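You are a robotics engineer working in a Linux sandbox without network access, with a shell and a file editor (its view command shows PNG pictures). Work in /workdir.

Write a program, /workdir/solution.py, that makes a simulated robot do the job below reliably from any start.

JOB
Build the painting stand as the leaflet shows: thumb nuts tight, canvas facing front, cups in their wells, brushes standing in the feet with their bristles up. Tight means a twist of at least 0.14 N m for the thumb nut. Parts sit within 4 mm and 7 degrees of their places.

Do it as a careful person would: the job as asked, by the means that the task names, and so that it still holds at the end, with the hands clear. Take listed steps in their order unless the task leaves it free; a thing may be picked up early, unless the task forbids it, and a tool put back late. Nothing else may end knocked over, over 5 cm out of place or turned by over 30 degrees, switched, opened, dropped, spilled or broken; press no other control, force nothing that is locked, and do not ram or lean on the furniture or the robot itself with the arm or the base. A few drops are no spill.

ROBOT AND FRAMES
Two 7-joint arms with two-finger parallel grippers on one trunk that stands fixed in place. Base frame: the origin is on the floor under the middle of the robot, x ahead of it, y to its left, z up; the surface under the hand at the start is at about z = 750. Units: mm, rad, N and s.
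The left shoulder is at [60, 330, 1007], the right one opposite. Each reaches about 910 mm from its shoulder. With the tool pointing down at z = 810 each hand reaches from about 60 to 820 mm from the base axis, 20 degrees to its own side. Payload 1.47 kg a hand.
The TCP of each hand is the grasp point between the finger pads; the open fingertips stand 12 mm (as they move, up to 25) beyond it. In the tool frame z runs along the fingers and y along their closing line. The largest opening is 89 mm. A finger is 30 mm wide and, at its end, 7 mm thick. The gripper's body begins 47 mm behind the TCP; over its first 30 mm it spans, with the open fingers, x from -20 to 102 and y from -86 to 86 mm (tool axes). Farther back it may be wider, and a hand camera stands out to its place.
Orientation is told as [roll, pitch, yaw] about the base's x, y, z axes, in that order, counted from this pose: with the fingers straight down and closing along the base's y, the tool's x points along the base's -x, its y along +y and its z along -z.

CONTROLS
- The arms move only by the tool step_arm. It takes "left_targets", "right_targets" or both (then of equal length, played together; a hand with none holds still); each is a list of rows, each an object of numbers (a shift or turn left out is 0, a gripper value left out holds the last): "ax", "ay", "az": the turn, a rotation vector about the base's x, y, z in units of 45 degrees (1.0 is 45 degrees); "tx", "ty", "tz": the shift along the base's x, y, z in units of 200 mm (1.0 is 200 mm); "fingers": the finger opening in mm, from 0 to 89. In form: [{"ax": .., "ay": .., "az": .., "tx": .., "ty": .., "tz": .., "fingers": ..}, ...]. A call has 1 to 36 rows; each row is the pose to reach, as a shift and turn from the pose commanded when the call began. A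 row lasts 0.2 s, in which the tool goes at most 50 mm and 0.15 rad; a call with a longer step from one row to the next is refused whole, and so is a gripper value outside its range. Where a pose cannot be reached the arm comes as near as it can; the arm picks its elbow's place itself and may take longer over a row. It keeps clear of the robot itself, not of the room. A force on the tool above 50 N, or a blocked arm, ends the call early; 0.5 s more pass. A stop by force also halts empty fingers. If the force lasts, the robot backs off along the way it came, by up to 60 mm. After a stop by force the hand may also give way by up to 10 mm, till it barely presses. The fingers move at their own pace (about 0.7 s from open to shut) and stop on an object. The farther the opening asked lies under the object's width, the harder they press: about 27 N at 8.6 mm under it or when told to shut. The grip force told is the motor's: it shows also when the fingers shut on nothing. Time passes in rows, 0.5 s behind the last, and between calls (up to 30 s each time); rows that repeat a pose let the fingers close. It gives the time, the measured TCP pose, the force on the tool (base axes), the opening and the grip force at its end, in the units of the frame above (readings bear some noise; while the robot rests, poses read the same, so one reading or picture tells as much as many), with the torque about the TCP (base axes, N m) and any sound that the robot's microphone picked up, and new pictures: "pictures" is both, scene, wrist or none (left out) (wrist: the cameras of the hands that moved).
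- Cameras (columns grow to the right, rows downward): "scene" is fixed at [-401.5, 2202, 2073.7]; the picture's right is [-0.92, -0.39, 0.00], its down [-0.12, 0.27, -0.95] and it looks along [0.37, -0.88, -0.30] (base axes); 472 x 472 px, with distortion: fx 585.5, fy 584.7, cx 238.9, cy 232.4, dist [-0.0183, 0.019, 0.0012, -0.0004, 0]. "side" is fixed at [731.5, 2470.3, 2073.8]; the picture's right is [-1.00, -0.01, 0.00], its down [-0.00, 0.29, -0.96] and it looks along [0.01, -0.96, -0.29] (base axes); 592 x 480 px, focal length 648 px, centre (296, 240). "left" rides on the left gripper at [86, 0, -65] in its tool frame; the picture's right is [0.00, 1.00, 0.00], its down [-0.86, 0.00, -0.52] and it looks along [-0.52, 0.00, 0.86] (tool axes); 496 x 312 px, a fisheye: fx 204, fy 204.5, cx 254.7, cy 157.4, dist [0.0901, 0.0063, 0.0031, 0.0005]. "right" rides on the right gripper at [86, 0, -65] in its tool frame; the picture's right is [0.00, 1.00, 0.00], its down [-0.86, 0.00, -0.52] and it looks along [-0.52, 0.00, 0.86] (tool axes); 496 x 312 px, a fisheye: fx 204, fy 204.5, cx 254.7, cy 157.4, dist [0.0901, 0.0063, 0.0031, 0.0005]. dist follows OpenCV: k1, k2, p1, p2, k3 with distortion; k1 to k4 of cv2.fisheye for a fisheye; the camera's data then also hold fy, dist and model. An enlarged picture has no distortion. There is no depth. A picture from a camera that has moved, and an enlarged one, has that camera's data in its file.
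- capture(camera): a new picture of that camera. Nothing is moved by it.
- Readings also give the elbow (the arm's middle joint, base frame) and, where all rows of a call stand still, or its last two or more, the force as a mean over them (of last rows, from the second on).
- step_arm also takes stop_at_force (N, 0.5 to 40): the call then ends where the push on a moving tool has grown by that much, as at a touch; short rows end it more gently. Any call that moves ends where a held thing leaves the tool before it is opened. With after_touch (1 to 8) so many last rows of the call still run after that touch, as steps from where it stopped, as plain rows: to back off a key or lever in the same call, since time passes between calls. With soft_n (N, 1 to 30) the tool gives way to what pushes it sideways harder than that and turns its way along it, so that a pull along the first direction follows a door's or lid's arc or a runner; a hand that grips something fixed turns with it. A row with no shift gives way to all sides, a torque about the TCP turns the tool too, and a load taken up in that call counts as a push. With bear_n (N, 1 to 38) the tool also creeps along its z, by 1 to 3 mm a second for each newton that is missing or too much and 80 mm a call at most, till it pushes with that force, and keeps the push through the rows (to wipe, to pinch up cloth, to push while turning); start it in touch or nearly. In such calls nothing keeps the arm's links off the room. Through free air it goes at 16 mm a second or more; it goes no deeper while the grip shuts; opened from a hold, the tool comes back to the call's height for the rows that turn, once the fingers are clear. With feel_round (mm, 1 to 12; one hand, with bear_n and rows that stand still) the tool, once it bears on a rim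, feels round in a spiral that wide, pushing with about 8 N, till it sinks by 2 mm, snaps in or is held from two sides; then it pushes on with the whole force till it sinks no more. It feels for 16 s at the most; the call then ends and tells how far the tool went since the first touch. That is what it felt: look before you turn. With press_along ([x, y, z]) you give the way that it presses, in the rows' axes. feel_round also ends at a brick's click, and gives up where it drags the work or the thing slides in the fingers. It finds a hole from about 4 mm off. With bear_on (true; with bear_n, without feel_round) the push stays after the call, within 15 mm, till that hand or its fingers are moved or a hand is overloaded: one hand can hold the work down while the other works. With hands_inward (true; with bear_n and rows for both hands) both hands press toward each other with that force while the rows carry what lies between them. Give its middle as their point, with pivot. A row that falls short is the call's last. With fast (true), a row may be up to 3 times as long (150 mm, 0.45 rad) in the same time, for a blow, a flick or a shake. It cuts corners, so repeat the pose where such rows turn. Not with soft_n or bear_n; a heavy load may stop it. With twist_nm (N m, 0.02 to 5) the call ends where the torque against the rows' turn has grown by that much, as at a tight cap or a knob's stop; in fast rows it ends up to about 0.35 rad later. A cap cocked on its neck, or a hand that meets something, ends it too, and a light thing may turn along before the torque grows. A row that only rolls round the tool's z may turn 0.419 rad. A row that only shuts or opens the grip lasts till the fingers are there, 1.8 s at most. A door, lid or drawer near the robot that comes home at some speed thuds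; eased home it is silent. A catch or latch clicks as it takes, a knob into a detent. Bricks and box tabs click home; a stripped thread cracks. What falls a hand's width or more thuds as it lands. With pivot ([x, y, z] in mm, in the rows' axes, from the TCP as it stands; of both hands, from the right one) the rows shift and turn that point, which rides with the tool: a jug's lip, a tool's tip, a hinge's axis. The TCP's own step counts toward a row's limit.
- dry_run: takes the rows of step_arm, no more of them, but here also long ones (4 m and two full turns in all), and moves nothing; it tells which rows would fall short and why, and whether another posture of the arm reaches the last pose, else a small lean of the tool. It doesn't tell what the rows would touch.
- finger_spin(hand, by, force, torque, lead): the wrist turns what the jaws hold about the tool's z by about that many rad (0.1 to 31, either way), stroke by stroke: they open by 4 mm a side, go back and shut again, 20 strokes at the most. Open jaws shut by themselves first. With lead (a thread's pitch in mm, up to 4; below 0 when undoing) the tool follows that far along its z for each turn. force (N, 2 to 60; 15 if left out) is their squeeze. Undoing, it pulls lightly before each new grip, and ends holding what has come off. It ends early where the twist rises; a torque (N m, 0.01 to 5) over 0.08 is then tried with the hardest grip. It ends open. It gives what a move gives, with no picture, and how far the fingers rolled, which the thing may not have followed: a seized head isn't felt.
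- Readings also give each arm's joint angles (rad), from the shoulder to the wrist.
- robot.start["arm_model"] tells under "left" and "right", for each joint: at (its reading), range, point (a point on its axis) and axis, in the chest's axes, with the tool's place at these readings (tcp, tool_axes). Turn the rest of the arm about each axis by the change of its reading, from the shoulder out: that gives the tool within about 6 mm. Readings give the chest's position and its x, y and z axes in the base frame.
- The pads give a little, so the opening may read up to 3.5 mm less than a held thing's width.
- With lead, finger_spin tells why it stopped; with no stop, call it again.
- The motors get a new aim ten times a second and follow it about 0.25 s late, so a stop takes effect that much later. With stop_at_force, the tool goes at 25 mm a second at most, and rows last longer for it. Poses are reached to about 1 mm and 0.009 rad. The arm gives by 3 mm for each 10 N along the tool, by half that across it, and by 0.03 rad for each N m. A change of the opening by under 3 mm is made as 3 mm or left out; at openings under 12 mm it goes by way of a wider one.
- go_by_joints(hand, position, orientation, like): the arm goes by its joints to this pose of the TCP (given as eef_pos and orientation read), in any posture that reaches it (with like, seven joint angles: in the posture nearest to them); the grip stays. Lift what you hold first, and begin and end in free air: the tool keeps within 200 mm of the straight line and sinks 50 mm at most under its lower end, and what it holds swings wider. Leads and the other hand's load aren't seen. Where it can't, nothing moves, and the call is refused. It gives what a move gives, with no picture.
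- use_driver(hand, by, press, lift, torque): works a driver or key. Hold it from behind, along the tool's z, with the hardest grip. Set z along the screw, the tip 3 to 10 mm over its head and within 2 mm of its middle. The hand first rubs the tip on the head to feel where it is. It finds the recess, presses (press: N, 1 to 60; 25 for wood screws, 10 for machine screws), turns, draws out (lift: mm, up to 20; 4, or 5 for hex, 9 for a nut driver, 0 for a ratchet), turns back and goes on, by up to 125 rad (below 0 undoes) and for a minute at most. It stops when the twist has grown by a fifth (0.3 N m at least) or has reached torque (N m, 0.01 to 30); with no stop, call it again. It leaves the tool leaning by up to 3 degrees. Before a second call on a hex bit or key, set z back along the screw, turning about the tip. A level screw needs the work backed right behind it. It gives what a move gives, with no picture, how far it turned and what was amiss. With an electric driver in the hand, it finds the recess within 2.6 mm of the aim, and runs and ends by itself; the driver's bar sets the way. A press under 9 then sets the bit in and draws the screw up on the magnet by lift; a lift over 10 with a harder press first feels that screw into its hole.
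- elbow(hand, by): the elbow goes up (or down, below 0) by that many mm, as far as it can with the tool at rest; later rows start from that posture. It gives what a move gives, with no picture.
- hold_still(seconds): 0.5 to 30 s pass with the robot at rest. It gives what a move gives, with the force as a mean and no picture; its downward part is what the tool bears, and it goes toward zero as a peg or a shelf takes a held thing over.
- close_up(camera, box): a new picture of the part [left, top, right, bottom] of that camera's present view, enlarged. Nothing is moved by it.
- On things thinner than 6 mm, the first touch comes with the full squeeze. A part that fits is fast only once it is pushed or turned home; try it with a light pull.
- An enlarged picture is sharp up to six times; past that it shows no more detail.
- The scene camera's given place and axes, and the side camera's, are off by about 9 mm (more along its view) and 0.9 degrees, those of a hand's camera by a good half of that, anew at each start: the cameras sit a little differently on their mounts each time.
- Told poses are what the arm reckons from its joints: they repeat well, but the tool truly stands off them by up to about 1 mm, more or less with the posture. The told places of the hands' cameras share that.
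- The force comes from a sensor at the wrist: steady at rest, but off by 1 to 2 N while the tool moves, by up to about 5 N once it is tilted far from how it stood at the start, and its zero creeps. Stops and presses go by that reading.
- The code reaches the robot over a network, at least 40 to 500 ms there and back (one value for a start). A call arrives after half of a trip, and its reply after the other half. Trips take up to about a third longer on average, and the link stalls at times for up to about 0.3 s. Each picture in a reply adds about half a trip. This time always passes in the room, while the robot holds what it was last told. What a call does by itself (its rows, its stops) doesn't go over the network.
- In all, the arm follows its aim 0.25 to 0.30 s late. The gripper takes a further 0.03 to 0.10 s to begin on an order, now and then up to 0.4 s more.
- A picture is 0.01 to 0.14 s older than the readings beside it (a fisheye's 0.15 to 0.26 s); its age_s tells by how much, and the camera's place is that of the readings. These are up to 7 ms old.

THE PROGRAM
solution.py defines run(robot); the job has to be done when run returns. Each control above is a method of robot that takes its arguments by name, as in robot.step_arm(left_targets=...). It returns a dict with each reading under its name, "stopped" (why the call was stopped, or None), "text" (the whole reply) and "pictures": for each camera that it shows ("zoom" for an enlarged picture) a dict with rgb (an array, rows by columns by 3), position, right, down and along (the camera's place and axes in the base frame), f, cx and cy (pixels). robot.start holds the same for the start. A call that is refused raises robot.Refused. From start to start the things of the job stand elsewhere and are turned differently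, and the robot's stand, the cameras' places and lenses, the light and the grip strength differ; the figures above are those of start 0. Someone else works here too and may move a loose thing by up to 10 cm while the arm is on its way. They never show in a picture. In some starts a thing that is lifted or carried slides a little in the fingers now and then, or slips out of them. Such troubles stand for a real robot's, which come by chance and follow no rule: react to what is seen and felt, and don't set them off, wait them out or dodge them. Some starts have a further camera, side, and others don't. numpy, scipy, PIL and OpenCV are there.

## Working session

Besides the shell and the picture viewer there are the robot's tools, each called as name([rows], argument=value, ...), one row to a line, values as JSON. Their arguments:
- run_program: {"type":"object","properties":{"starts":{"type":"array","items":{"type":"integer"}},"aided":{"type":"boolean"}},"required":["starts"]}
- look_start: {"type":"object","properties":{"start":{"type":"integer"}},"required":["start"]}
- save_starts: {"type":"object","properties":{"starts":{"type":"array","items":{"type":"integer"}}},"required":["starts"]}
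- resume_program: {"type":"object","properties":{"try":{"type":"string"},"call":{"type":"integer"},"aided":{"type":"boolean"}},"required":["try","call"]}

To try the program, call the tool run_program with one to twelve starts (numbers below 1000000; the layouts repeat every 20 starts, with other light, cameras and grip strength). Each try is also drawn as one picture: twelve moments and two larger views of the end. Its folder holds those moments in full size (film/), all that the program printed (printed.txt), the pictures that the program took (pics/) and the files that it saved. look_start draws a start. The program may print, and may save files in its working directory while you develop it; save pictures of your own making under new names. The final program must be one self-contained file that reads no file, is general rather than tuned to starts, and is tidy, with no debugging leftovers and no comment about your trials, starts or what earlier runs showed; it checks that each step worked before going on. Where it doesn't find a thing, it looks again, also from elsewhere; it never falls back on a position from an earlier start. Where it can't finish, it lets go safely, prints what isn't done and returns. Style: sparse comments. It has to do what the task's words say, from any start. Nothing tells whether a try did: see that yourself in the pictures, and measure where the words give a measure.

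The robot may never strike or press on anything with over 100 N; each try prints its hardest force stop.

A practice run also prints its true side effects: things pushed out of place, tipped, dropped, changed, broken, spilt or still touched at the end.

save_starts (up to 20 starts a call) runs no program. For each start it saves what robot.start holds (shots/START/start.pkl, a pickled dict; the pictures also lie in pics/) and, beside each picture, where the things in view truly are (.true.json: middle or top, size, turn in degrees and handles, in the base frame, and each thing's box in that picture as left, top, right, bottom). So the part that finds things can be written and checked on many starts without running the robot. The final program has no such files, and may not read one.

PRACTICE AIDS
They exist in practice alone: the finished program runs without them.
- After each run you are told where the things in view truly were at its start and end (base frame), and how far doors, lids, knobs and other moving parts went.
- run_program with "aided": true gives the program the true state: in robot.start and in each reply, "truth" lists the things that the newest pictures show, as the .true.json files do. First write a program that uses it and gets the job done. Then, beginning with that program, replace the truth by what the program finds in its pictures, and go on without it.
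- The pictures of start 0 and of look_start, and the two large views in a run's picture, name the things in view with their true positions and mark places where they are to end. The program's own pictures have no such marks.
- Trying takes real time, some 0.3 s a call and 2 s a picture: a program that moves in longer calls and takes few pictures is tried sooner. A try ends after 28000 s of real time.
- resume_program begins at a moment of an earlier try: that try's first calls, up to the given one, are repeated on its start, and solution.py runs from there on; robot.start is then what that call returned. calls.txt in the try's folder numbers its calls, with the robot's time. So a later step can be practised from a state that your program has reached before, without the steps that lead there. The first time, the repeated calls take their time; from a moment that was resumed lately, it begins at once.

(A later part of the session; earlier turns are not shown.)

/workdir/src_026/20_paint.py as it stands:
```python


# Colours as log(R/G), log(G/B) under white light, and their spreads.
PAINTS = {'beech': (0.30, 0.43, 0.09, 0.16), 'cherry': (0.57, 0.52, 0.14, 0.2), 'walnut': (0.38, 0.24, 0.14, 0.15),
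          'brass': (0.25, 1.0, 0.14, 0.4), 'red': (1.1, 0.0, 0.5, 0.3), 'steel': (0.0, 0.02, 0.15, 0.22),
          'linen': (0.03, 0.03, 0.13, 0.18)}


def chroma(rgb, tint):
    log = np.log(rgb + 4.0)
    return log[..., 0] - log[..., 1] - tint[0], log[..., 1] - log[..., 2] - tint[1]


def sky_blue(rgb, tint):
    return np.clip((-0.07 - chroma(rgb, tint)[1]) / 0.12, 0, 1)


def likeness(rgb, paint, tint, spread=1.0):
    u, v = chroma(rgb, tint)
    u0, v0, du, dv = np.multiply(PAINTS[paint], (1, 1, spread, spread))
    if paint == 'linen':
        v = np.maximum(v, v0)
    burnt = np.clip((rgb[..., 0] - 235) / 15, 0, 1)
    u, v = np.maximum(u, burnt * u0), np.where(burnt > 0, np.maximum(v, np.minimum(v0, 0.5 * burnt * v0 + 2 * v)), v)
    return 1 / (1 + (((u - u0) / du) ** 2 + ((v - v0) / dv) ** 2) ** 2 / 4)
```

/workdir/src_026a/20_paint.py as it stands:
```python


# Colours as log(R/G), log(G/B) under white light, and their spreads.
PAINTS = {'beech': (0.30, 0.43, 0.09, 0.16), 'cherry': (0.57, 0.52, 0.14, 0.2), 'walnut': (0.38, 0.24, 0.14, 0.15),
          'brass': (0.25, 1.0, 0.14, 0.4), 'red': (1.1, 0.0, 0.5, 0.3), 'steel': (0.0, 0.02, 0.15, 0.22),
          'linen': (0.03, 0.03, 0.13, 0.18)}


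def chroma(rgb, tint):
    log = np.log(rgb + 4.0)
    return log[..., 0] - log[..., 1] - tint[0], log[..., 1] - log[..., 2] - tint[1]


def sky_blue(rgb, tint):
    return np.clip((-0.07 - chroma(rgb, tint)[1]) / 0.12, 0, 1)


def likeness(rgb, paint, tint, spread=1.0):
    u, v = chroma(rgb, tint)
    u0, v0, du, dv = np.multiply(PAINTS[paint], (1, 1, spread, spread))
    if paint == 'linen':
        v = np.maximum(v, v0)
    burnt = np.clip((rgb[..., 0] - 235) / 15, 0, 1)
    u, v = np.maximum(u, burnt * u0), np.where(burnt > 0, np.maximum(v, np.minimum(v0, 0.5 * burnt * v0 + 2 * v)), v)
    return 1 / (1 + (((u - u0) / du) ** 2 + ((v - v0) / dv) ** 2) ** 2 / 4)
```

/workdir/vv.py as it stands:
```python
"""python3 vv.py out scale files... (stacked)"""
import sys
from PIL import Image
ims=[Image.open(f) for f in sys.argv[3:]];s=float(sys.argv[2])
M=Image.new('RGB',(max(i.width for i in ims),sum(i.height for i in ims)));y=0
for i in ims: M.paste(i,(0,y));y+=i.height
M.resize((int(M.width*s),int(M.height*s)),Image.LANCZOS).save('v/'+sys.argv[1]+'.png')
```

```bash
cd /workdir && cat src/35_find.py src/36_hunt.py
```

```text
# ---------------------------------------------------------------- finding parts in pictures

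CELL = 2.0
SURE, LIKELY, FAINT = 0.8, 0.55, 0.42
FLAT, LOOSE = (6, 6, 0.1, 1e-4, 1e-4, 0.1), (12, 12, 4, 0.1, 0.1, 0.1)


def up_to(axis):
    """A turn that brings this axis of a part to the top."""
    return spin(np.pi * X) if axis[2] < -0.9 else spin(unit(cross(axis, Z)) * angle(axis, Z))


class Chart:
    """The views of one station laid flat on a level plane: colours, and how the edges run."""

    def __init__(self, views, level, low, high):
        self.station, self.level, self.low = views[0].station, level, np.asarray(low, float)
        x, y = np.meshgrid(*[np.arange(a, b, CELL) for a, b in zip(low, high)], indexing='ij')
        self.points = points = np.c_[x.ravel(), y.ravel(), np.full(x.size, level)]
        layers, depth = np.zeros(x.shape + (5,), np.float32), np.zeros(x.shape)
        for view in views:
            uv = view.project(points)
            blur = 0.4 * CELL * view.f[0] / (self.station.T[2, 3] - level)
            rgb = cv2.remap(cv2.GaussianBlur(view.rgb.astype(np.float32), (0, 0), blur),
                            uv.reshape(*x.shape, 2).astype(np.float32), None, cv2.INTER_LINEAR)
            log = np.log(rgb + 30)
            log = 2 * log - log.mean(2, keepdims=True)
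            gx, gy = cv2.Sobel(log, -1, 0, 1) / 4, cv2.Sobel(log, -1, 1, 0) / 4
            xx, yy, xy = (gx * gx).mean(2), (gy * gy).mean(2), (gx * gy).mean(2)
            inside = cv2.distanceTransform(view.inside(uv).reshape(x.shape).astype(np.uint8), cv2.DIST_C, 3)
            better = inside > np.maximum(depth, 1)
            layers[better] = np.dstack([rgb, np.dstack([xx - yy, 2 * xy]) / (xx + yy + 0.15 ** 2)[..., None]])[better]
            depth[better] = inside[better]
        self.rgb, self.edges, self.shown = layers[..., :3], cv2.GaussianBlur(layers[..., 3:], (0, 0), 0.7), depth > 3

    def colour(self, paint, rest=Z):
        """How like the paint each cell looks. Steel looks darker than the ground if it stands, brighter if it lies."""
        if paint == 'linen':
            return sky_blue(self.rgb, self.station.eye.tint)
        like = likeness(self.rgb, paint, self.station.eye.tint)
        if paint == 'steel':
            grey = self.rgb.mean(2) + 5
            darker = np.log(cv2.medianBlur(grey.clip(0, 255).astype(np.uint8), 25) / grey + 1e-3)
            like = like * np.clip(darker / (0.2 if rest[2] else -0.2), 0, 1)
        return like

    def suggest(self, kind, rest, ground, most=5):
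        """Rough poses at which the part, lying with that axis up, would match, each with its merit."""
        R = up_to(rest)
        corners = apply(R, kind.solid.corners())
        top, length = corners[:, 2].max(), norm(corners[:, :2]).max()
        P, tangent, out, weight, sort = kind.seen_from(3000 * rest + 1e-3, 6000)
        P, tangent = (apply(R, v) @ (1, 1j, 0) for v in (P, tangent))
        normal = 1j * tangent * np.sign((apply(R, out) @ (1, -1j, 0) * 1j * tangent).real)
        weight = weight * np.where(sort == 0, 1, 0.4)
        weight, painted = weight / weight.sum(), (sort == 0) / max((sort == 0).sum(), 1)
        eye = self.station.T[:3, 3]
        z = 0.7 * kind.perch - corners[:, 2].min()
        scale = (eye[2] - self.level) / (eye[2] - self.level + 14 - z - top)
        half = int(scale * (length + 6) / CELL) + 1
        layers = np.dstack([self.edges, self.colour(kind.paint, rest)]).astype(np.float32)
        layers = cv2.copyMakeBorder(layers, half, half, half, half, cv2.BORDER_CONSTANT)
        upright = kind.round and abs(rest[2]) > 0.9
        yaws = np.linspace(0, np.pi, 1 if upright else int(np.pi * length / 6) + 3, endpoint=False)
        best, best_yaw = np.full(self.rgb.shape[:2], -9.0), np.zeros(self.rgb.shape[:2])
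        for yaw in yaws:
            spun = np.exp(1j * yaw)
            cells = [(scale * (P + d * normal) * spun / CELL).round() for d in (0, -3, 4)]
            rows, columns = (int(max(np.abs(f(c)).max() for c in cells)) for f in (np.real, np.imag))
            pattern = np.zeros((2 * rows + 1, 2 * columns + 1, 3), np.float32)
            double = (normal * spun) ** 2 * weight
            for cell, layer, amount in ((0, 0, double.real), (0, 1, double.imag), (1, 2, 0.4 * painted),
                                        (2, 2, (1.5 if kind.paint == 'linen' else -0.2) * painted)):
                np.add.at(pattern[..., layer], (cells[cell].real.astype(int) + rows, cells[cell].imag.astype(int) + columns), amount)
            merit = cv2.matchTemplate(layers[half - rows:len(layers) - half + rows, half - columns:layers.shape[1] - half + columns],
                                      pattern, cv2.TM_CCORR)
            best_yaw[merit > best] = yaw
            best = np.maximum(best, merit)
        peaks = np.argwhere(best >= cv2.dilate(best, np.ones((13, 13))))
        found = []
        for i, j in peaks[np.argsort(-best[tuple(peaks.T)])[:most]]:
            xy = eye[:2] + (self.low + CELL * np.array([i, j]) - eye[:2]) / scale
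            found.append((best[i, j], pose(np.r_[xy, ground(xy) + z], turn(best_yaw[i, j] * Z)) @ R))
        return found


@functools.cache
def lookalikes(kind):
    """The turns that leave a part's rough outline as it is but not the part itself."""
    size, found = kind.high - kind.low, []
    for R in sorted(Rotation.create_group('O').as_matrix().round(), key=lambda R: -np.trace(R)):
        T = pose(kind.heart) @ pose(R=R) @ pose(-kind.heart)
        if (np.abs(np.log(np.abs(R) @ size / size)) < 0.4).all() and not any(
                np.allclose(T, F @ S, atol=1e-6) for F in found for S in kind.turns):
            found.append(T)
    return found


def showing(views, kind, T):
    corners = apply(T, np.r_[kind.solid.corners(), [np.zeros(3)]])
    return [view for view in views if view.inside(view.project(corners), -20).any()]


def painting(T, views, blind):
    """How much of the canvas's front is blue, and how much brighter its upper half, the sky, is; None if unseen."""
    grid = np.array([(-8, y, z) for y in range(-66, 67, 12) for z in range(-42, 43, 12)])
    points, colours, heights = apply(T, grid), [np.zeros((0, 3))], []
    for view in views:
        eye, uv = view.station.T[:3, 3], view.project(points)
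        seen = view.inside(uv) & ~(blind + view.station.blind).hides(points, eye)
        if seen.any() and unit(eye - T[:3, 3]) @ T[:3, 0] < -0.15:
            colours.append(view.sample(uv[seen][None])[0])
            heights += list(grid[seen, 2])
    rgb, upper = np.concatenate(colours), np.array(heights) > 0
    if min(upper.sum(), (~upper).sum()) < 8:
        return None
    return sky_blue(rgb, views[0].station.eye.tint).mean(), np.log((rgb[upper].mean() + 5) / (rgb[~upper].mean() + 5))


def colours_at(points, views, blind):
    """The colours at some groups of points, from each view that shows a group's first point."""
    found = [np.zeros((0, points.shape[1], 3))]
    for view in views:
        uv = view.project(points.reshape(-1, 3)).reshape(len(points), -1, 2)
        seen = view.inside(uv[:, 0]) & ~(blind + view.station.blind).hides(points[:, 0], view.station.T[:3, 3])
        if seen.any():
            found.append(view.sample(uv[seen]))
    return np.concatenate(found)


def filling(kind, T, views, blind):
    """How well the colours inside the part's outline suit it."""
    like = np.concatenate([likeness(colours_at(apply(T, kind.core)[:, None], [view], blind), kind.paint, view.station.eye.tint)
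                           for view in views] + [np.zeros((0, 1))])
    return np.minimum(3 * like, 1).sum() / max(len(like), 1)


def shine(T, views, blind):
    """How much of a cup's rim stands out as a bright line."""
    ring = [[(r * np.cos(t), r * np.sin(t), 14.2) for r in (14.7, 14.2, 15.2, 12.5, 17)] for t in np.arange(0, 360, 10) * DEG]
    grey = colours_at(apply(T, ring), views, blind + KIT['cup'].opaque.at(T)).mean(2) + 10
    return np.clip(np.log(grey[:, :3].max(1) / grey[:, 3:].min(1)) / 0.2, 0, 1) @ (grey[:, :3].max(1) > 1.03 * grey[:, 3:].max(1)) / (len(grey) + 5)


def gleam(T, views, blind):
    """How much of a lying cup's wall shows bright, even stripes that stop at its ends."""
    marks = [np.zeros(3)]
    for view in views:
        eye = apply(inv(T), view.station.T[:3, 3])
        stripes = [[(15 * np.cos(t), 15 * np.sin(t), z) for z in (0, -10, -5, 5, 10, -17.5, 17.5)]
                   for t in np.arctan2(eye[1], eye[0]) + np.linspace(-0.6, 0.6, 9)]
        rgb = colours_at(apply(T, stripes), [view], blind)
        wall, ends = np.split(np.log(rgb.mean(2) + 10), [5], 1)
        marks.append(np.clip((wall.min(1) - ends.max(1)) / 0.15, 0, 1) * np.clip(2 - np.ptp(wall, axis=1) / 0.1, 0, 1)
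                     * likeness(rgb[:, 0], 'steel', view.station.eye.tint, 1.5))
    return np.concatenate(marks).mean()


def settled(kind, T, views, blind, reach, sway=None, sigma=LOOSE):
    body, views = Body(kind, T, sigma), showing(views, kind, T)
    body.traces = fit([body], views, blind + kind.props_at(T), reach, sway) if views else []
    if kind.name == 'canvas':
        blue, sky = painting(body.T, views, blind) or (0.12, 0.02 * body.T[2, 2])
        body.score *= min(0.6 + 2 * blue, 1.15)
        body.worth += body.count * min(blue, 0.3) * (2 + np.sign(sky))
    elif kind.name != 'cup':
        body.credit(min(filling(kind, body.T, views, blind) - 0.8, 0))
    elif body.T[2, 2] > 0.7:
        body.credit(0.5 * (shine(body.T, views, blind) - 0.6))
    elif body.T[2, 2] < -0.7:
        body.credit(0.5 * (0.2 - shine(body.T @ spin(np.pi * X), views, blind)) - 0.1)
    elif views and norm(views[0].station.T[:3, 3] - T[:3, 3]) > 280:
        body.credit(0.6 * (gleam(body.T, views, blind) - 0.3))
    return body


def askew(kind, T):
    """Twists to the ways in which a part seen at T might lie instead: higher, lower, leaning on something, or toppled."""
    way, size, shifts = kind.way(T), kind.high - kind.low, [6 * Z, 12 * Z]
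    if size.max() > 60:
        shifts += [13 * way, 0.8 * size.min() * T[:3, size.argmin()]]
        leans = [22 * way, 45 * way, 13 * cross(Z, way)]
    else:
        ways = [turn(a * DEG * Z) @ way for a in (0, 45, 90, 135)]
        shifts += [15 * way for way in ways]
        leans = [lean * way for way in ways for lean in (26, 85)[:len(kind.rests)]]
    return [side * twist for twist in [np.r_[shift, 0, 0, 0] for shift in shifts]
            + [np.r_[0, 0, 0, lean * DEG] for lean in leans] for side in (1, -1)]


def laid_flat(kind, T, level, falling=False):
    """The pose in which the part rests squarely at that level: the nearest one, or the one that it would fall into."""
    axis = np.argmax(np.abs(T[2, :3]) / (kind.high - kind.low) ** falling)
    up = T[:3, axis] * np.sign(T[2, axis])
    flat = nudged(T, np.r_[0, 0, 0, unit(cross(up, Z)) * angle(up, Z)])
    return raised(flat, level - apply(flat, kind.solid.corners())[:, 2].min())


def is_sure(body):
    return body.score > SURE and body.lead > 0.05 * body.count


def merit_of(body):
    return body.worth + 0.05 * body.count * body.flat


class Finder:
    """Works out from some views, near or far ones, how a loose part lies among the other things."""

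    def __init__(self, rig, views, others, near):
        self.views, self.ground, self.near = views, rig.ground, near
        self.blind, self.bed = rig.hiding + others, rig.bed + others

    def settle(self, kind, T, reach, flat=False):
        """The fit that begins at T, marked down as far as the part would float or sink into something."""
        sway = (0.8, 0.003) if self.near else (0.6, 0.0015) if flat else (0.4, 0.0007)
        body = settled(kind, T, self.views, self.blind, reach, sway, FLAT if flat else LOOSE)
        gap = kind.solid.at(body.T).gap(self.bed)
        body.credit(-0.025 * max(gap - kind.perch - 6, (0 if self.near else -3) - gap, 0))
        body.flat = flat
        return body

    def grounded(self, body):
        """The body lying flat on the board, the table or its props, if the views allow that."""
        kind = body.shape
        lowest = apply(body.T, kind.solid.corners())[:, 2].min()
        level = max(self.ground(point) for point in apply(body.T, 0.8 * kind.core))
        flats = [self.settle(kind, laid_flat(kind, body.T, level + perch), 4, True)
                 for perch in {0, kind.perch} if abs(level + perch - lowest) < 14 and body.score > 0.35]
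        flat = max(flats, key=merit_of, default=body)
        return flat if flat.score > body.score - 0.06 else body

    def among_lookalikes(self, body):
        """The best of the body and its lookalikes. Its lead tells by how much it beats the next."""
        turns = lookalikes(body.shape)[1:] if body.score > 0.2 else []
        body.worth += 0.01 * body.count
        rivals = sorted([body] + [self.settle(body.shape, body.T @ F, 5) for F in turns], key=merit_of, reverse=True)
        best, *rest = sorted([self.grounded(rival) for rival in rivals[:3]], key=merit_of, reverse=True)
        best.lead = merit_of(best) - merit_of(rest[0]) if rest else np.inf
        return best

    def best_pose(self, kind, T, thorough):
        """The pose near T that the views bear out best."""
        plain = rival = self.settle(kind, T, 9)
        best = self.among_lookalikes(plain)
        for twist in askew(kind, T) if thorough and best.score < 0.9 else ():
            if rival.score < 0.9:
                rival = max(rival, self.settle(kind, nudged(T, twist), 8), key=merit_of)
        return best if rival is plain else max(best, self.among_lookalikes(rival), key=merit_of)


def overlap(kind, T, others):
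    """Whether the part would take up room that one of the others has."""
    return kind.solid.grown(-2).at(T).gap(Boxes.join(o.solid.at(at) for o, at in others), 1) < -1


def chart_of(sight, rig):
    """The chart of one station's views, lined up on the base beam where that shows."""
    beam, station = Body(rig.beam.kind, rig.beam.T, (0.01, 0.01, 0.01, 1e-5, 1e-5, 1e-5)), sight[0].station
    fit([beam], showing(sight, beam.shape, beam.T), rig.blind(rig.beam), 6, (1.0, 0.004))
    dev.log('registered', station.sway * dev.K, beam.score, beam.count, level=1)
    if beam.score > 0.7:
        station.told = station.T @ inv(station.eye.mount)
    station.sway, below = np.zeros(6), station.T[:2, 3]
    return Chart(sight, rig.middle[2] + 10, below - (250, 230), below + (330, 230))


def recognise(kinds, sights, rig):
    """Looks for parts of these kinds in the views of some stations: as they come in the kit, then lying on any face,
    then fallen anyhow. Gives the bodies found beyond doubt and, after them, the doubtful ones, the best first."""
    views, charts = sum(sights, []), [chart_of(sight, rig) for sight in sights if sight]
    taken = [(p.kind, p.T) for p in rig.parts]
    wanted, found, doubtful, hints = list(kinds), [], [], {kind: [] for kind in kinds}
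    for effort in range(3 if charts else 0):
        for kind in dict.fromkeys(wanted):
            others = Boxes.join(k.opaque.at(at) for k, at in taken)
            if effort < 2:
                hints[kind] += [hint for rest in (kind.rests[:1], kind.rests[1:])[effort] for chart in charts
                                for hint in chart.suggest(kind, rest, rig.ground)]
                poses = [T for _, T in sorted(hints[kind], key=lambda hint: -hint[0])]
            else:
                poses = hunt(kind, charts, rig.hiding + rig.props + others, rig.middle)
            seen = []
            for T in poses:
                if kind not in wanted or len(seen) > 3 + effort + wanted.count(kind):
                    break
                if overlap(kind, T, taken) and effort < 2 or any(
                        norm(T[:3, 3] - S[:3, 3]) < 12 and abs(T[2, :3] @ S[2, :3]) > 0.9 for S in seen):
                    continue
                seen.append(T)
                if effort == 1 and not kind.perch:
                    T = raised(T, rig.middle[2] - BOARD / 2 - rig.ground(T[:3, 3]))
                body = Finder(rig, views, others, False).best_pose(kind, T, effort == 1 or effort == 2 and len(seen) < 3)
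                dev.log('   try', kind.name, effort, T[:3, 3].round(), body.T[:3, 3].round(), body.T[2, :3], body.score, body.count, body.lead, level=1)
                odd = kind.paint == 'steel' and abs(body.T[2, 2]) < 0.5 or kind.name == 'block' and not body.flat
                if body.count < 50 or overlap(kind, body.T, taken):
                    continue
                if body.score > SURE + 0.1 * odd:
                    wanted.remove(kind)
                    found.append(body)
                    taken.append((kind, body.T))
                else:
                    doubtful.append(body)
    return found + sorted(doubtful, key=lambda b: 0.15 * (abs(b.T[2, :3] @ b.shape.rests[0]) < 0.5) - b.score)


# ---------------------------------------------------------------- parts that lie in any odd way

BLURS = (3.0, 1.5, 0.5)


@functools.cache
def hull_of(kind):
    """A part's rough edges: points, the normals of the two faces at each, and the length that each stands for."""
    a, b, c = kind.high - np.abs(kind.heart) * Z
    outline = ([(a * np.cos(t), a * np.sin(t)) for t in np.arange(0, 360, 45) * DEG] if kind.round
               else [(-a, -b), (a, -b), (a, b), (-a, b)])
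    table = np.array(Shape(kind.paint, max(a, b, c) / 6).prism(outline, 2, -c, c).rows)
    return table[:, :3] + kind.heart, table[:, 6:9], table[:, 9:12], table[:, 14] ** 2 / (table[:, 14] ** 2).sum()


class Clues:
    """The edges and colours in a chart that the known things don't account for."""

    def __init__(self, chart, kind, known, middle):
        self.kind, self.eye, self.points, size = kind, chart.station.T[:3, 3], chart.points, chart.shown.shape
        top, face = (known + chart.station.blind).first_hits(self.eye + 1.2 * (chart.points - self.eye), self.eye)
        self.top, board, tint = top.reshape(size), middle[2], chart.station.eye.tint
        ahead = self.eye[0] - middle[0] + (chart.points[:, 0].reshape(size) - self.eye[0]) * (self.eye[2] - self.top) / (self.eye[2] - chart.level)
        printed = (ahead > BOARD_X + 20) & (self.top > board - 8) & (kind.high.max() < 30)
        seams = cv2.morphologyEx(face.reshape(size), cv2.MORPH_GRADIENT, np.ones((3, 3))) > 0
        useful = chart.shown & (ahead > 8 - TABLE_X) & ~printed
        bare = (cv2.dilate((seams | (self.top > board + 1)).astype(np.uint8), np.ones((5, 5))) == 0) & useful
        paint = chart.colour(kind.paint)
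        if kind.paint in ('steel', 'linen'):
            log, on_board = np.log(chart.rgb + 10), self.top > board - 4
            usual = [np.median(log[zone], 0) if zone.any() else 0 for zone in (bare & on_board, bare & ~on_board)]
            change = log - np.where(on_board[..., None], *usual)
            odd = np.clip(change.mean(2) / 0.2 - 0.75, 0, 1) * likeness(chart.rgb, kind.paint, tint)
            paint = np.max([paint, odd, np.clip(np.abs(change).max(2) / 0.3 - 1.5, 0, kind.paint == 'linen')], 0)
        edges = chart.edges * (~seams & useful)[..., None]
        self.odds = (paint * bare * 3 + norm(edges)).ravel() ** 2 + 1e-9
        self.chart, self.bare, self.layers = chart, bare, {}
        for blur in BLURS:
            wide = cv2.GaussianBlur(edges, (0, 0), blur) * np.hypot(1, 0.7 * blur) @ (1, 1j)
            self.layers[blur] = wide.ravel(), cv2.GaussianBlur((paint - 0.3) * bare, (0, 0), blur).ravel()
        (x, y), deep = (self.eye[:2] - chart.low) / CELL, (self.eye[2] - chart.level) / CELL
        self.lens = np.array([(deep, 0, -x), (0, deep, -y), (0, 0, -1)]) @ pose(-self.eye)[:3]

    def cell(self, spots):
        rows, columns = self.top.shape
        return np.clip(spots.real + 0.5, 0, rows - 1).astype(int) * columns + np.clip(spots.imag + 0.5, 0, columns - 1).astype(int)

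    def stripes(self):
        """Poses of a lying cup under the best of the short bright stripes, with their merits."""
        log, yaws, merits = cv2.GaussianBlur(np.log(self.chart.rgb.mean(2) + 10), (0, 0), 0.7), np.arange(0, 180, 15) * DEG, []
        for yaw in yaws:
            steps = np.array([-9, 0, 9, -20, 20, 6 + 10j, 6 - 10j, -6 + 10j, -6 - 10j]) * np.exp(1j * yaw) / CELL
            wall, rest = np.split(np.array([np.roll(log, (round(s.real), round(s.imag)), (0, 1)) for s in steps]), [3])
            merits.append(wall.min(0) - rest.max(0))
        best = np.max(merits, 0) * likeness(self.chart.rgb, 'steel', self.chart.station.eye.tint, 1.5)
        best *= cv2.erode(self.bare.astype(np.uint8), np.ones((3, 3)))
        for i, j in np.argwhere((best > 0.06) & (best >= cv2.dilate(best, np.ones((13, 13))))):
            ray = self.points.reshape(*best.shape, 3)[i, j] - self.eye
            top = self.eye + ray * (self.top[i, j] + 30 - self.eye[2]) / ray[2]
            yield best[i, j], pose(top - 14 * Z, turn(yaws[np.argmax([m[i, j] for m in merits])] * Z)) @ up_to(X)

    def merits(self, poses, blur):
        """How well the part's outline would suit the clues at each of the poses."""
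        points, first, second, lengths = hull_of(self.kind)
        eyes = ((self.eye - poses[:, :3, 3])[:, None] @ poses[:, :3, :3])[:, 0]
        facing, other = (eyes @ n.T > (points * n).sum(1) for n in (first, second))
        k, j = np.nonzero(facing != other)
        lenses = (self.lens @ poses).astype(np.float32)
        ends = [(lenses @ np.c_[p, np.ones(len(p))].T.astype(np.float32))[k, :, j].T
                for p in (points, points + unit(cross(first, second)))]
        spots, ahead = ((u + 1j * v) / np.maximum(w, 30) for u, v, w in ends)
        step = np.abs(ahead - spots) + 1e-6
        out = (ahead - spots) / step * np.where(facing[k, j], -1j, 1j)
        edges, paint = self.layers[blur]
        at = self.cell(spots)
        suits = ((edges[at] * np.conj(out * out)).real - 0.15 + 0.6 * paint[self.cell(spots - 1.2 * out)]
                 - 0.3 * np.maximum(paint[self.cell(spots + (2 + blur) * out)], 0))
        seen = self.eye[2] - ends[0][2] > self.top.ravel()[at] - 4
        return np.bincount(k, suits * seen * lengths[j] * np.minimum(step * CELL, 1), len(poses))


def strewn(clue, known, count, random):
    """Random poses at which the part would cover one of the clues and lie on the known things."""
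    points, low = hull_of(clue.kind)[0], clue.points[0]
    heights = known.first_hits(clue.points - 60 * Z, low + 1e5 * Z)[0].reshape(clue.top.shape)
    faces = Rotation.create_group('O').as_matrix()
    area = 1 / (np.abs(faces[:, 2]) @ clue.kind.high)
    leans = random.normal(size=(count, 3)) * (1, 1, 0) * random.choice((0, 0.15, 0.4, 0.9), (count, 1))
    R = ((Rotation.from_rotvec(random.uniform(-np.pi, np.pi, (count, 1)) * Z) * Rotation.from_rotvec(leans)).as_matrix()
         @ faces[random.choice(24, count, p=area / area.sum())])
    rays = clue.points[random.choice(len(clue.odds), count, p=clue.odds / clue.odds.sum())] - clue.eye
    hull = points[::2] @ R.transpose(0, 2, 1)
    pins = hull[np.arange(count), random.integers(hull.shape[1], size=count)]
    perched, place = random.random(count) < 0.75, rays + clue.eye - pins
    for _ in range(3):
        under = heights.ravel()[clue.cell((place[:, None] + hull - low) @ (1, 1j, 0) / CELL)]
        z = (np.where(perched[:, None], under, np.median(under, 1, keepdims=True)) - hull[..., 2]).max(1)
        place = clue.eye + rays * ((z + pins[:, 2] - clue.eye[2]) / rays[:, 2])[:, None] - pins
    return np.concatenate([np.concatenate([R, place[..., None]], 2), np.tile(np.eye(4)[3:], (count, 1, 1))], 1)


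def fittest(kind, poses, merits, count, apart):
    """The best poses that lie apart from each other."""
    shapes = np.c_[poses[:, :3, 3], ((poses[:, :3, :3] * kind.high ** 2) @ poses[:, :3, :3].transpose(0, 2, 1)).reshape(-1, 9) / (2 * norm(kind.high))]
    left, kept = np.argsort(-merits)[:20 * count], []
    while len(left) and len(kept) < count:
        kept.append(left[0])
        left = left[norm(shapes[left] - shapes[left[0]]) > apart]
    return poses[kept]


def hunt(kind, charts, known, middle):
    """Rough poses, the best first, at which the part might lie, however it has fallen."""
    random, clues = np.random.default_rng(len(charts)), [Clues(chart, kind, known, middle) for chart in charts]

    def merits(poses, blur):
        return np.concatenate([sum(clue.merits(some, blur) for clue in clues) for some in np.array_split(poses, len(poses) // 2000 + 1)])

    poses = np.concatenate([strewn(clue, known, 12000, random) for clue in clues])
    levers = np.maximum(np.sqrt(norm(kind.high) ** 2 - kind.high ** 2), 12)
    for blur, count in zip(BLURS, (150, 60, 24)):
        poses = fittest(kind, poses, merits(poses, blur), count, 5 * blur + 4)
        for _ in range(14):
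            twists = random.normal(size=(len(poses), 24, 6)) * blur * random.lognormal(-0.2, 0.8, (len(poses), 24, 6))
            twists[:, 0] = 0
            tries = np.repeat(poses, 24, 0)
            tries[:, :3, :3] = tries[:, :3, :3] @ Rotation.from_rotvec(twists.reshape(-1, 6)[:, 3:] / levers).as_matrix()
            tries[:, :3, 3] += twists.reshape(-1, 6)[:, :3]
            poses = tries[24 * np.arange(len(poses)) + merits(tries, blur).reshape(-1, 24).argmax(1)]
    poses = fittest(kind, poses, merits(poses, BLURS[-1]), 6, 10)
    dev.log('hunt', kind.name, *[f'{T[:3, 3].round()} {m:.2f}' for T, m in zip(poses, merits(poses, BLURS[-1]))], level=1)
    stripes = sorted((s for clue in clues if kind.name == 'cup' for s in clue.stripes()), key=lambda s: -s[0])
    dev.log('stripes', *[f'{T[:3, 3].round()} {m:.2f}' for m, T in stripes[:8]], level=1)
    return [T for _, T in stripes[:3]] + list(poses)
```

```bash
cd /workdir && python3 vv.py a 0.75 runs/026_start18/d0638_take.jpg runs/026_start18/d0670_inspect.jpg
```

```text
(no output)
```

View /workdir/v/a.png

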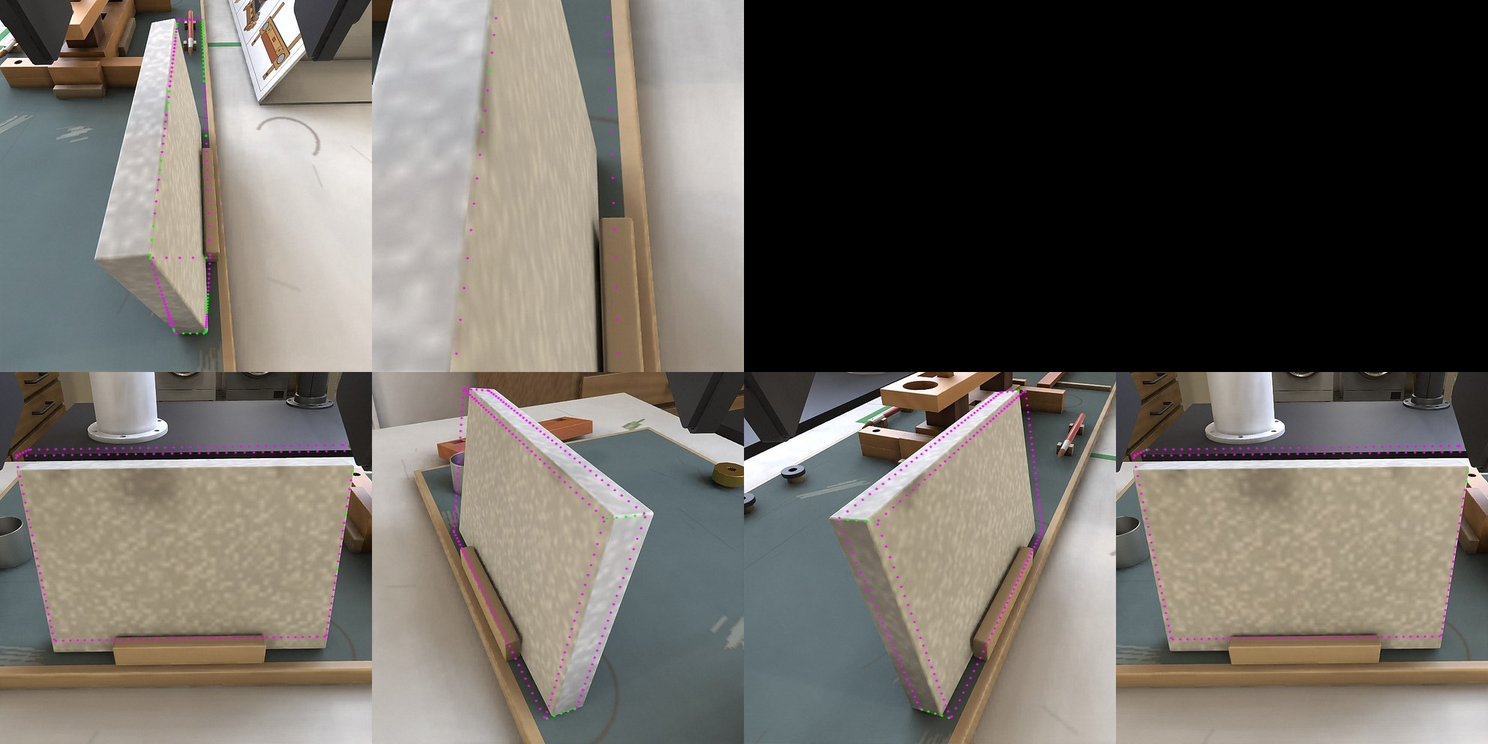

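```bash
cd /workdir && cat t_i.py off.py; cat src/30_fit.py; grep -n "canvas" src/15_kinds.py src/20_paint.py
```

```text
"""near views of a kind in run 025"""
exec(open('/workdir/off.py').read())
for f in sorted(glob.glob('runs/025_start*/k*_inspect.pkl')):
    rig,part,views=dev.load(f)
    if part.kind.name!=sys.argv[1] or len(views)>3 and len(sys.argv)<3: continue
    others=Boxes.join(p.kind.opaque.at(p.T) for p in rig.parts if p is not part)
    b=Finder(rig,views,others,True).best_pose(part.kind,part.T,True)
    v=showing(views,part.kind,b.T); blind=rig.hiding+others
    print(f[14:-12],b.T[:3,3].round(),b.T[2,:3].round(1),'%.2f/%.2f'%(b.score,min(b.lead/(b.count+1),9)),b.flat,'gleam %.2f'%gleam(b.T,v,blind),'shine %.2f'%(shine(b.T,v,blind) if v else -1),flush=True)
import os,sys,types,json,glob
os.environ['OMP_NUM_THREADS']=os.environ['OPENBLAS_NUM_THREADS']='1'
os.system('python3 /workdir/build.py "" /tmp/sol%d.py'%os.getpid());exec(compile(open('/tmp/sol%d.py'%os.getpid()).read(),'/tmp/sol%d.py'%os.getpid(),'exec'))
dev.file=None
K=(1,1,1,1e3,1e3,1e3)
NAMES={'canvas clamp':'clamp','canvas ledge':'ledge','cross foot':'foot','head rail':'rail','height block':'block','middle mast':'mast','oil dipper cup':'cup','short detail brush':'brush','small landscape canvas':'canvas','thick washer':'washer','upright post':'post'}
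def truth(i):
    seen={}
    for f in glob.glob(f'/workdir/shots/{i%20}/pics/*.true.json'):
        for t in json.load(open(f))['things']: seen[(NAMES.get(t['name'],t['name']),tuple(t['centre']))]=t
    out=[(n,np.array(c,float)) for n,c in seen]
    b=[c for n,c in out if n=='ledge'][0]+(33,-295,-7)
    return out+[('beam',b),('brush',b+(-111,0,10))]
def offline(i): return Rig(types.SimpleNamespace(start=pickle.load(open(f'/workdir/shots/{i}/start.pkl','rb'))))


# ---------------------------------------------------------------- pictures and fitting

class Eye:
    """A hand camera: how it sits on its mount and how it tints."""

    def __init__(self):
        self.mount = np.eye(4)
        self.tint = np.zeros(2)


class Station:
    """One resting pose of a camera; sway is how far it stands off the told place."""

    def __init__(self, eye, told, blind):
        self.eye, self.told, self.blind = eye, told, blind
        self.sway, self.firm = np.zeros(6), False

    @property
    def T(self):
        return nudged(self.told @ self.eye.mount, self.sway)


def camera_pose(picture):
    u, _, v = np.linalg.svd(np.c_[picture['right'], picture['down'], picture['along']])
    return pose(picture['position'], u @ v)


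class View:
    def __init__(self, picture, station):
        self.station = station
        self.rgb = picture['rgb']
        self.f = np.array([picture['f'], picture.get('fy', picture['f'])])
        self.centre = np.array([picture['cx'], picture['cy']]) - 0.5
        self.bend = picture['dist'] if picture.get('model') == 'fisheye' else None

    def pixels(self, local):
        if self.bend is None:
            return self.centre + self.f * local[:, :2] / np.maximum(local[:, 2:], 1e-3)
        r = norm(local[:, :2]) + 1e-9
        t = np.arctan2(r, local[:, 2])
        t = t * np.polyval(np.r_[self.bend[::-1], 1], t * t)
        return self.centre + self.f * local[:, :2] * (t / r)[:, None]

    def project(self, points):
        return self.pixels(apply(inv(self.station.T), np.atleast_2d(points)))

    def inside(self, uv, margin=3):
        h, w = self.rgb.shape[:2]
        ok = (uv[:, 0] > margin) & (uv[:, 0] < w - 1 - margin) & (uv[:, 1] > margin) & (uv[:, 1] < h - 1 - margin)
        return ok if self.bend is None else ok & (norm(uv - self.centre) < 238)

    def sample(self, uv):
        uv = uv.astype(np.float32)
        return cv2.remap(self.rgb.astype(np.float32), uv[..., 0], uv[..., 1], cv2.INTER_LINEAR,
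                         borderMode=cv2.BORDER_REPLICATE)


class Body:
    """A shape at a pose, tied to places in the room or on other bodies: sigma holds mm along and rad about
    the given axes. The colour of a shaded one counts less."""

    def __init__(self, shape, T, sigma, axes=None, shaded=False):
        self.shape, self.T, self.ties, self.shaded = shape, T.copy(), [(None, T.copy())], shaded
        frame = np.kron(np.eye(2), np.eye(3) if axes is None else axes)
        self.info = frame @ np.diag(1 / np.square(np.array(sigma, float))) @ frame.T
        self.score = self.worth = self.count = self.lead = 0.0
        self.flat, self.traces = False, []

    def credit(self, share):
        self.score += share
        self.worth += share * self.count


class Trace:
    """The edges of one body in one view, and the steps in the picture that lie near them."""

    def __init__(self, body, view, blind, reach):
        self.body, self.view = body, view
        eye = view.station.T[:3, 3]
        P, tangent, out, weight, kind = body.shape.seen_from(apply(inv(body.T), eye), view.f[0])
        world, R = apply(body.T, P), body.T[:3, :3]
        uv = view.project(world)
        along = (view.project(world + 0.1 * tangent @ R.T) - uv) * 10
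        scale = view.f[0] / norm(world - eye)
        keep = view.inside(uv, 4) & (norm(along) > 0.2 * scale)
        keep[keep] = ~blind.hides(world[keep] + 0.3 * out[keep] @ R.T, eye)
        self.P, self.weight, self.kind = P[keep], weight[keep], kind[keep]
        if not keep.any():
            return
        self.uv, along, self.scale = uv[keep], unit(along[keep]), scale[keep]
        self.normal = along[:, ::-1] * (1, -1)
        outward = view.project(world[keep] + 0.1 * out[keep] @ R.T) - self.uv
        self.normal[(outward * self.normal).sum(1) < 0] *= -1
        self.find_steps(along, int(np.clip(reach * np.median(self.scale), 3, 45)) + 4)

    def find_steps(self, along, reach):
        s = np.arange(-reach, reach + 1.0)
        line = self.uv[:, None] + s[None, :, None] * self.normal[:, None]
        wide = np.clip(0.3 * np.median(self.scale), 0.7, 2.0)
        strip = self.view.sample(np.concatenate([line + k * wide * along[:, None] for k in (-1, 0, 1)]))
        strip = cv2.GaussianBlur(strip.reshape(3, *line.shape[:2], 3).mean(0), (5, 1), 0.8)
        step = np.zeros_like(strip)
        step[:, 1:-1] = strip[:, 2:] - strip[:, :-2]
        grey = step.mean(2, keepdims=True)
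        power = np.sqrt(grey[..., 0] ** 2 + 2 * ((step - grey) ** 2).sum(2)) / (strip.mean(2) + 50)
        paint, tint = self.body.shape.paint, self.view.station.eye.tint
        inner = np.roll(likeness(strip, paint, tint, 1 + self.body.shaded), 3, 1)
        outer = np.roll(likeness(strip, paint, tint), -3, 1)
        kind = self.kind[:, None]
        suits = np.where(kind == 0, (0.1 + 0.9 * inner) * (1 - 0.6 * outer),
                         np.where(kind == 1, 0.1 + 0.5 * np.minimum(inner, outer),
                                  np.where(kind == 2, 0.1 + 0.9 * inner, 0.7)))
        a, b, c = np.roll(power, 1, 1), power, np.roll(power, -1, 1)
        merit = np.where((b > a) & (b >= c), b * b / (b * b + 0.06 ** 2) * suits, 0)
        merit[:, :3] = merit[:, -3:] = 0
        best = np.argsort(-merit, 1)[:, :4]
        self.merit = np.take_along_axis(merit, best, 1)
        self.offset = np.take_along_axis(s + 0.5 * (a - c) / np.minimum(a - 2 * b + c, -1e-9), best, 1)
        self.offset[self.merit == 0] = 1e3

    def misses(self):
        """How far each step lies from the edge as it now projects, and that edge's gradient."""
        C = self.view.station.T
        world = apply(self.body.T, self.P)
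        local = apply(inv(C), world)
        at = (self.view.pixels(local) * self.normal).sum(1)
        slope = np.stack([(self.view.pixels(local + 0.01 * e) * self.normal).sum(1) - at for e in (X, Y, Z)], 1)
        miss = self.offset - (at - (self.uv * self.normal).sum(1))[:, None]
        return miss, 100 * slope @ C[:3, :3].T, world


def springs(item, sway):
    """What keeps a body, a station or a camera in place: (body or None, stiffness, stretch, lever on that body)."""
    if isinstance(item, Station):
        yield None, np.diag((1e4 if item.firm else 1) / np.square(np.repeat(sway, 3))), item.sway, None
    elif isinstance(item, Eye):
        yield None, np.diag(1 / np.square(np.repeat((6, 0.012), 3))), twist_between(np.eye(4), item.mount), None
    else:
        for host, place in item.ties:
            frame = host.T if host else np.eye(4)
            yield host, item.info, twist_between(frame @ place, item.T), frame[:3, :3] @ place[:3, 3]


def fit(bodies, views, blind=Boxes(), reach=4.0, sway=None, mounts=False):
    """Moves the bodies (and, if asked, the cameras) till their edges lie on those in the views."""
    stations = list({id(v.station): v.station for v in views}.values())
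    free = list(bodies) + (stations if sway else []) + (list({s.eye: 0 for s in stations}) if mounts else [])
    slot = {id(item): slice(6 * i, 6 * i + 6) for i, item in enumerate(free)}
    stages = [reach]
    while stages[-1] > 0.6:
        stages.append(stages[-1] / 2.5)
    for stage in stages + [0.0]:
        traces = []
        for body in bodies:
            others = Boxes.join([blind] + [b.shape.opaque.at(b.T) for b in bodies if b is not body])
            traces += [Trace(body, v, others + v.station.blind, stage) for v in views]
        traces = [t for t in traces if len(t.P)]
        for share in (0.6, 0.4, 0.25):
            H, g = np.zeros((6 * len(free),) * 2), np.zeros(6 * len(free))
            for item in free:
                for host, info, off, lever in springs(item, sway):
                    J = np.zeros((6, len(g)))
                    J[:, slot[id(item)]] = np.eye(6)
                    if host:
                        J[:, slot[id(host)]] = np.kron([[0, 1], [0, 0]], np.cross(np.eye(3), lever)) - np.eye(6)
                    H += J.T @ info @ J
                    g -= J.T @ info @ off
            for t in traces:
                miss, slope, world = t.misses()
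                sigma = np.maximum(share * stage * t.scale, 0.9)[:, None]
                odds = t.merit * np.exp(-0.5 * np.minimum((miss / sigma) ** 2, 60))
                total = odds.sum(1) + 1e-12
                wanted = (odds * miss).sum(1) / total
                weight = t.weight * total / (total + 0.12) / (1 + (sigma[:, 0] / 1.5) ** 2)
                C = t.view.station.T
                # The last column stands for blur and rounding, which make a thing look a little fat or thin.
                J = np.c_[np.zeros((len(world), len(g))), t.kind != 1]
                J[:, slot[id(t.body)]] = np.c_[slope, cross(world - t.body.T[:3, 3], slope)]
                moved = -np.c_[slope, cross(world - C[:3, 3], slope)]
                if sway:
                    J[:, slot[id(t.view.station)]] = moved
                if mounts:
                    J[:, slot[id(t.view.station.eye)]] = moved @ np.kron(np.eye(2), t.view.station.told[:3, :3])
                N, pull = J.T @ (J * weight[:, None]), J.T @ (weight * wanted)
                fat = N[:-1, -1] / (N[-1, -1] + 1)
                H += N[:-1, :-1] - np.outer(fat, N[-1, :-1])
                g += pull[:-1] - fat * pull[-1]
            change = np.linalg.solve(H, g)
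            for item in free:
                k = slot[id(item)]
                if isinstance(item, Body):
                    item.T = nudged(item.T, change[k])
                elif isinstance(item, Station):
                    item.sway = item.sway + change[k]
                else:
                    item.mount = nudged(item.mount, change[k])
    for body in bodies:
        rate(body, [t for t in traces if t.body is body])
    return traces


def rate(body, traces):
    """score: the share of its edges that the pictures bear out; worth: by how much those outweigh the rest."""
    body.score = body.worth = body.count = 0.0
    if traces:
        met = np.concatenate([np.minimum(2.5 * (t.merit * (np.abs(t.misses()[0]) < np.maximum(1.3, 0.25 * t.scale)[:, None]))
                                         .max(1), 1) for t in traces])
        kind, weight = np.concatenate([t.kind for t in traces]), np.concatenate([t.weight for t in traces])
        weight = weight * np.where(kind == 1, 0.25, 1)
        body.count = weight.sum()
        body.score = (met * weight).sum() / (body.count + 3)
        body.worth = ((met - 0.55) * weight).sum()
src/15_kinds.py:95:    canvas = Kind('canvas', 'linen', 60, rests=(Z, X, Y), step=4).bar((-8, 8), (-75, 75), (-50, 50), 0)
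src/15_kinds.py:117:    canvas.play = brush.play = (0.8, 0.8, 0.4, 0.005, 0.015, 0.01)
src/15_kinds.py:120:    canvas.props = Boxes.spans(*[((-41, 41), (s * 8.5, s * 15), (-50, -37)) for s in both])
src/15_kinds.py:124:    post.heart, brush.heart, canvas.aside = -11 * Z, -18 * Z, -16 * X
src/15_kinds.py:126:    return {k.name: k.done() for k in (beam, post, foot, block, ledge, canvas, clamp, rail, mast, washer, nut, cup, brush)}
src/15_kinds.py:130:STOCK = [KIT[name] for name in ('ledge', 'clamp', 'canvas', 'mast', 'post', 'post', 'foot', 'foot', 'rail', 'block',
```

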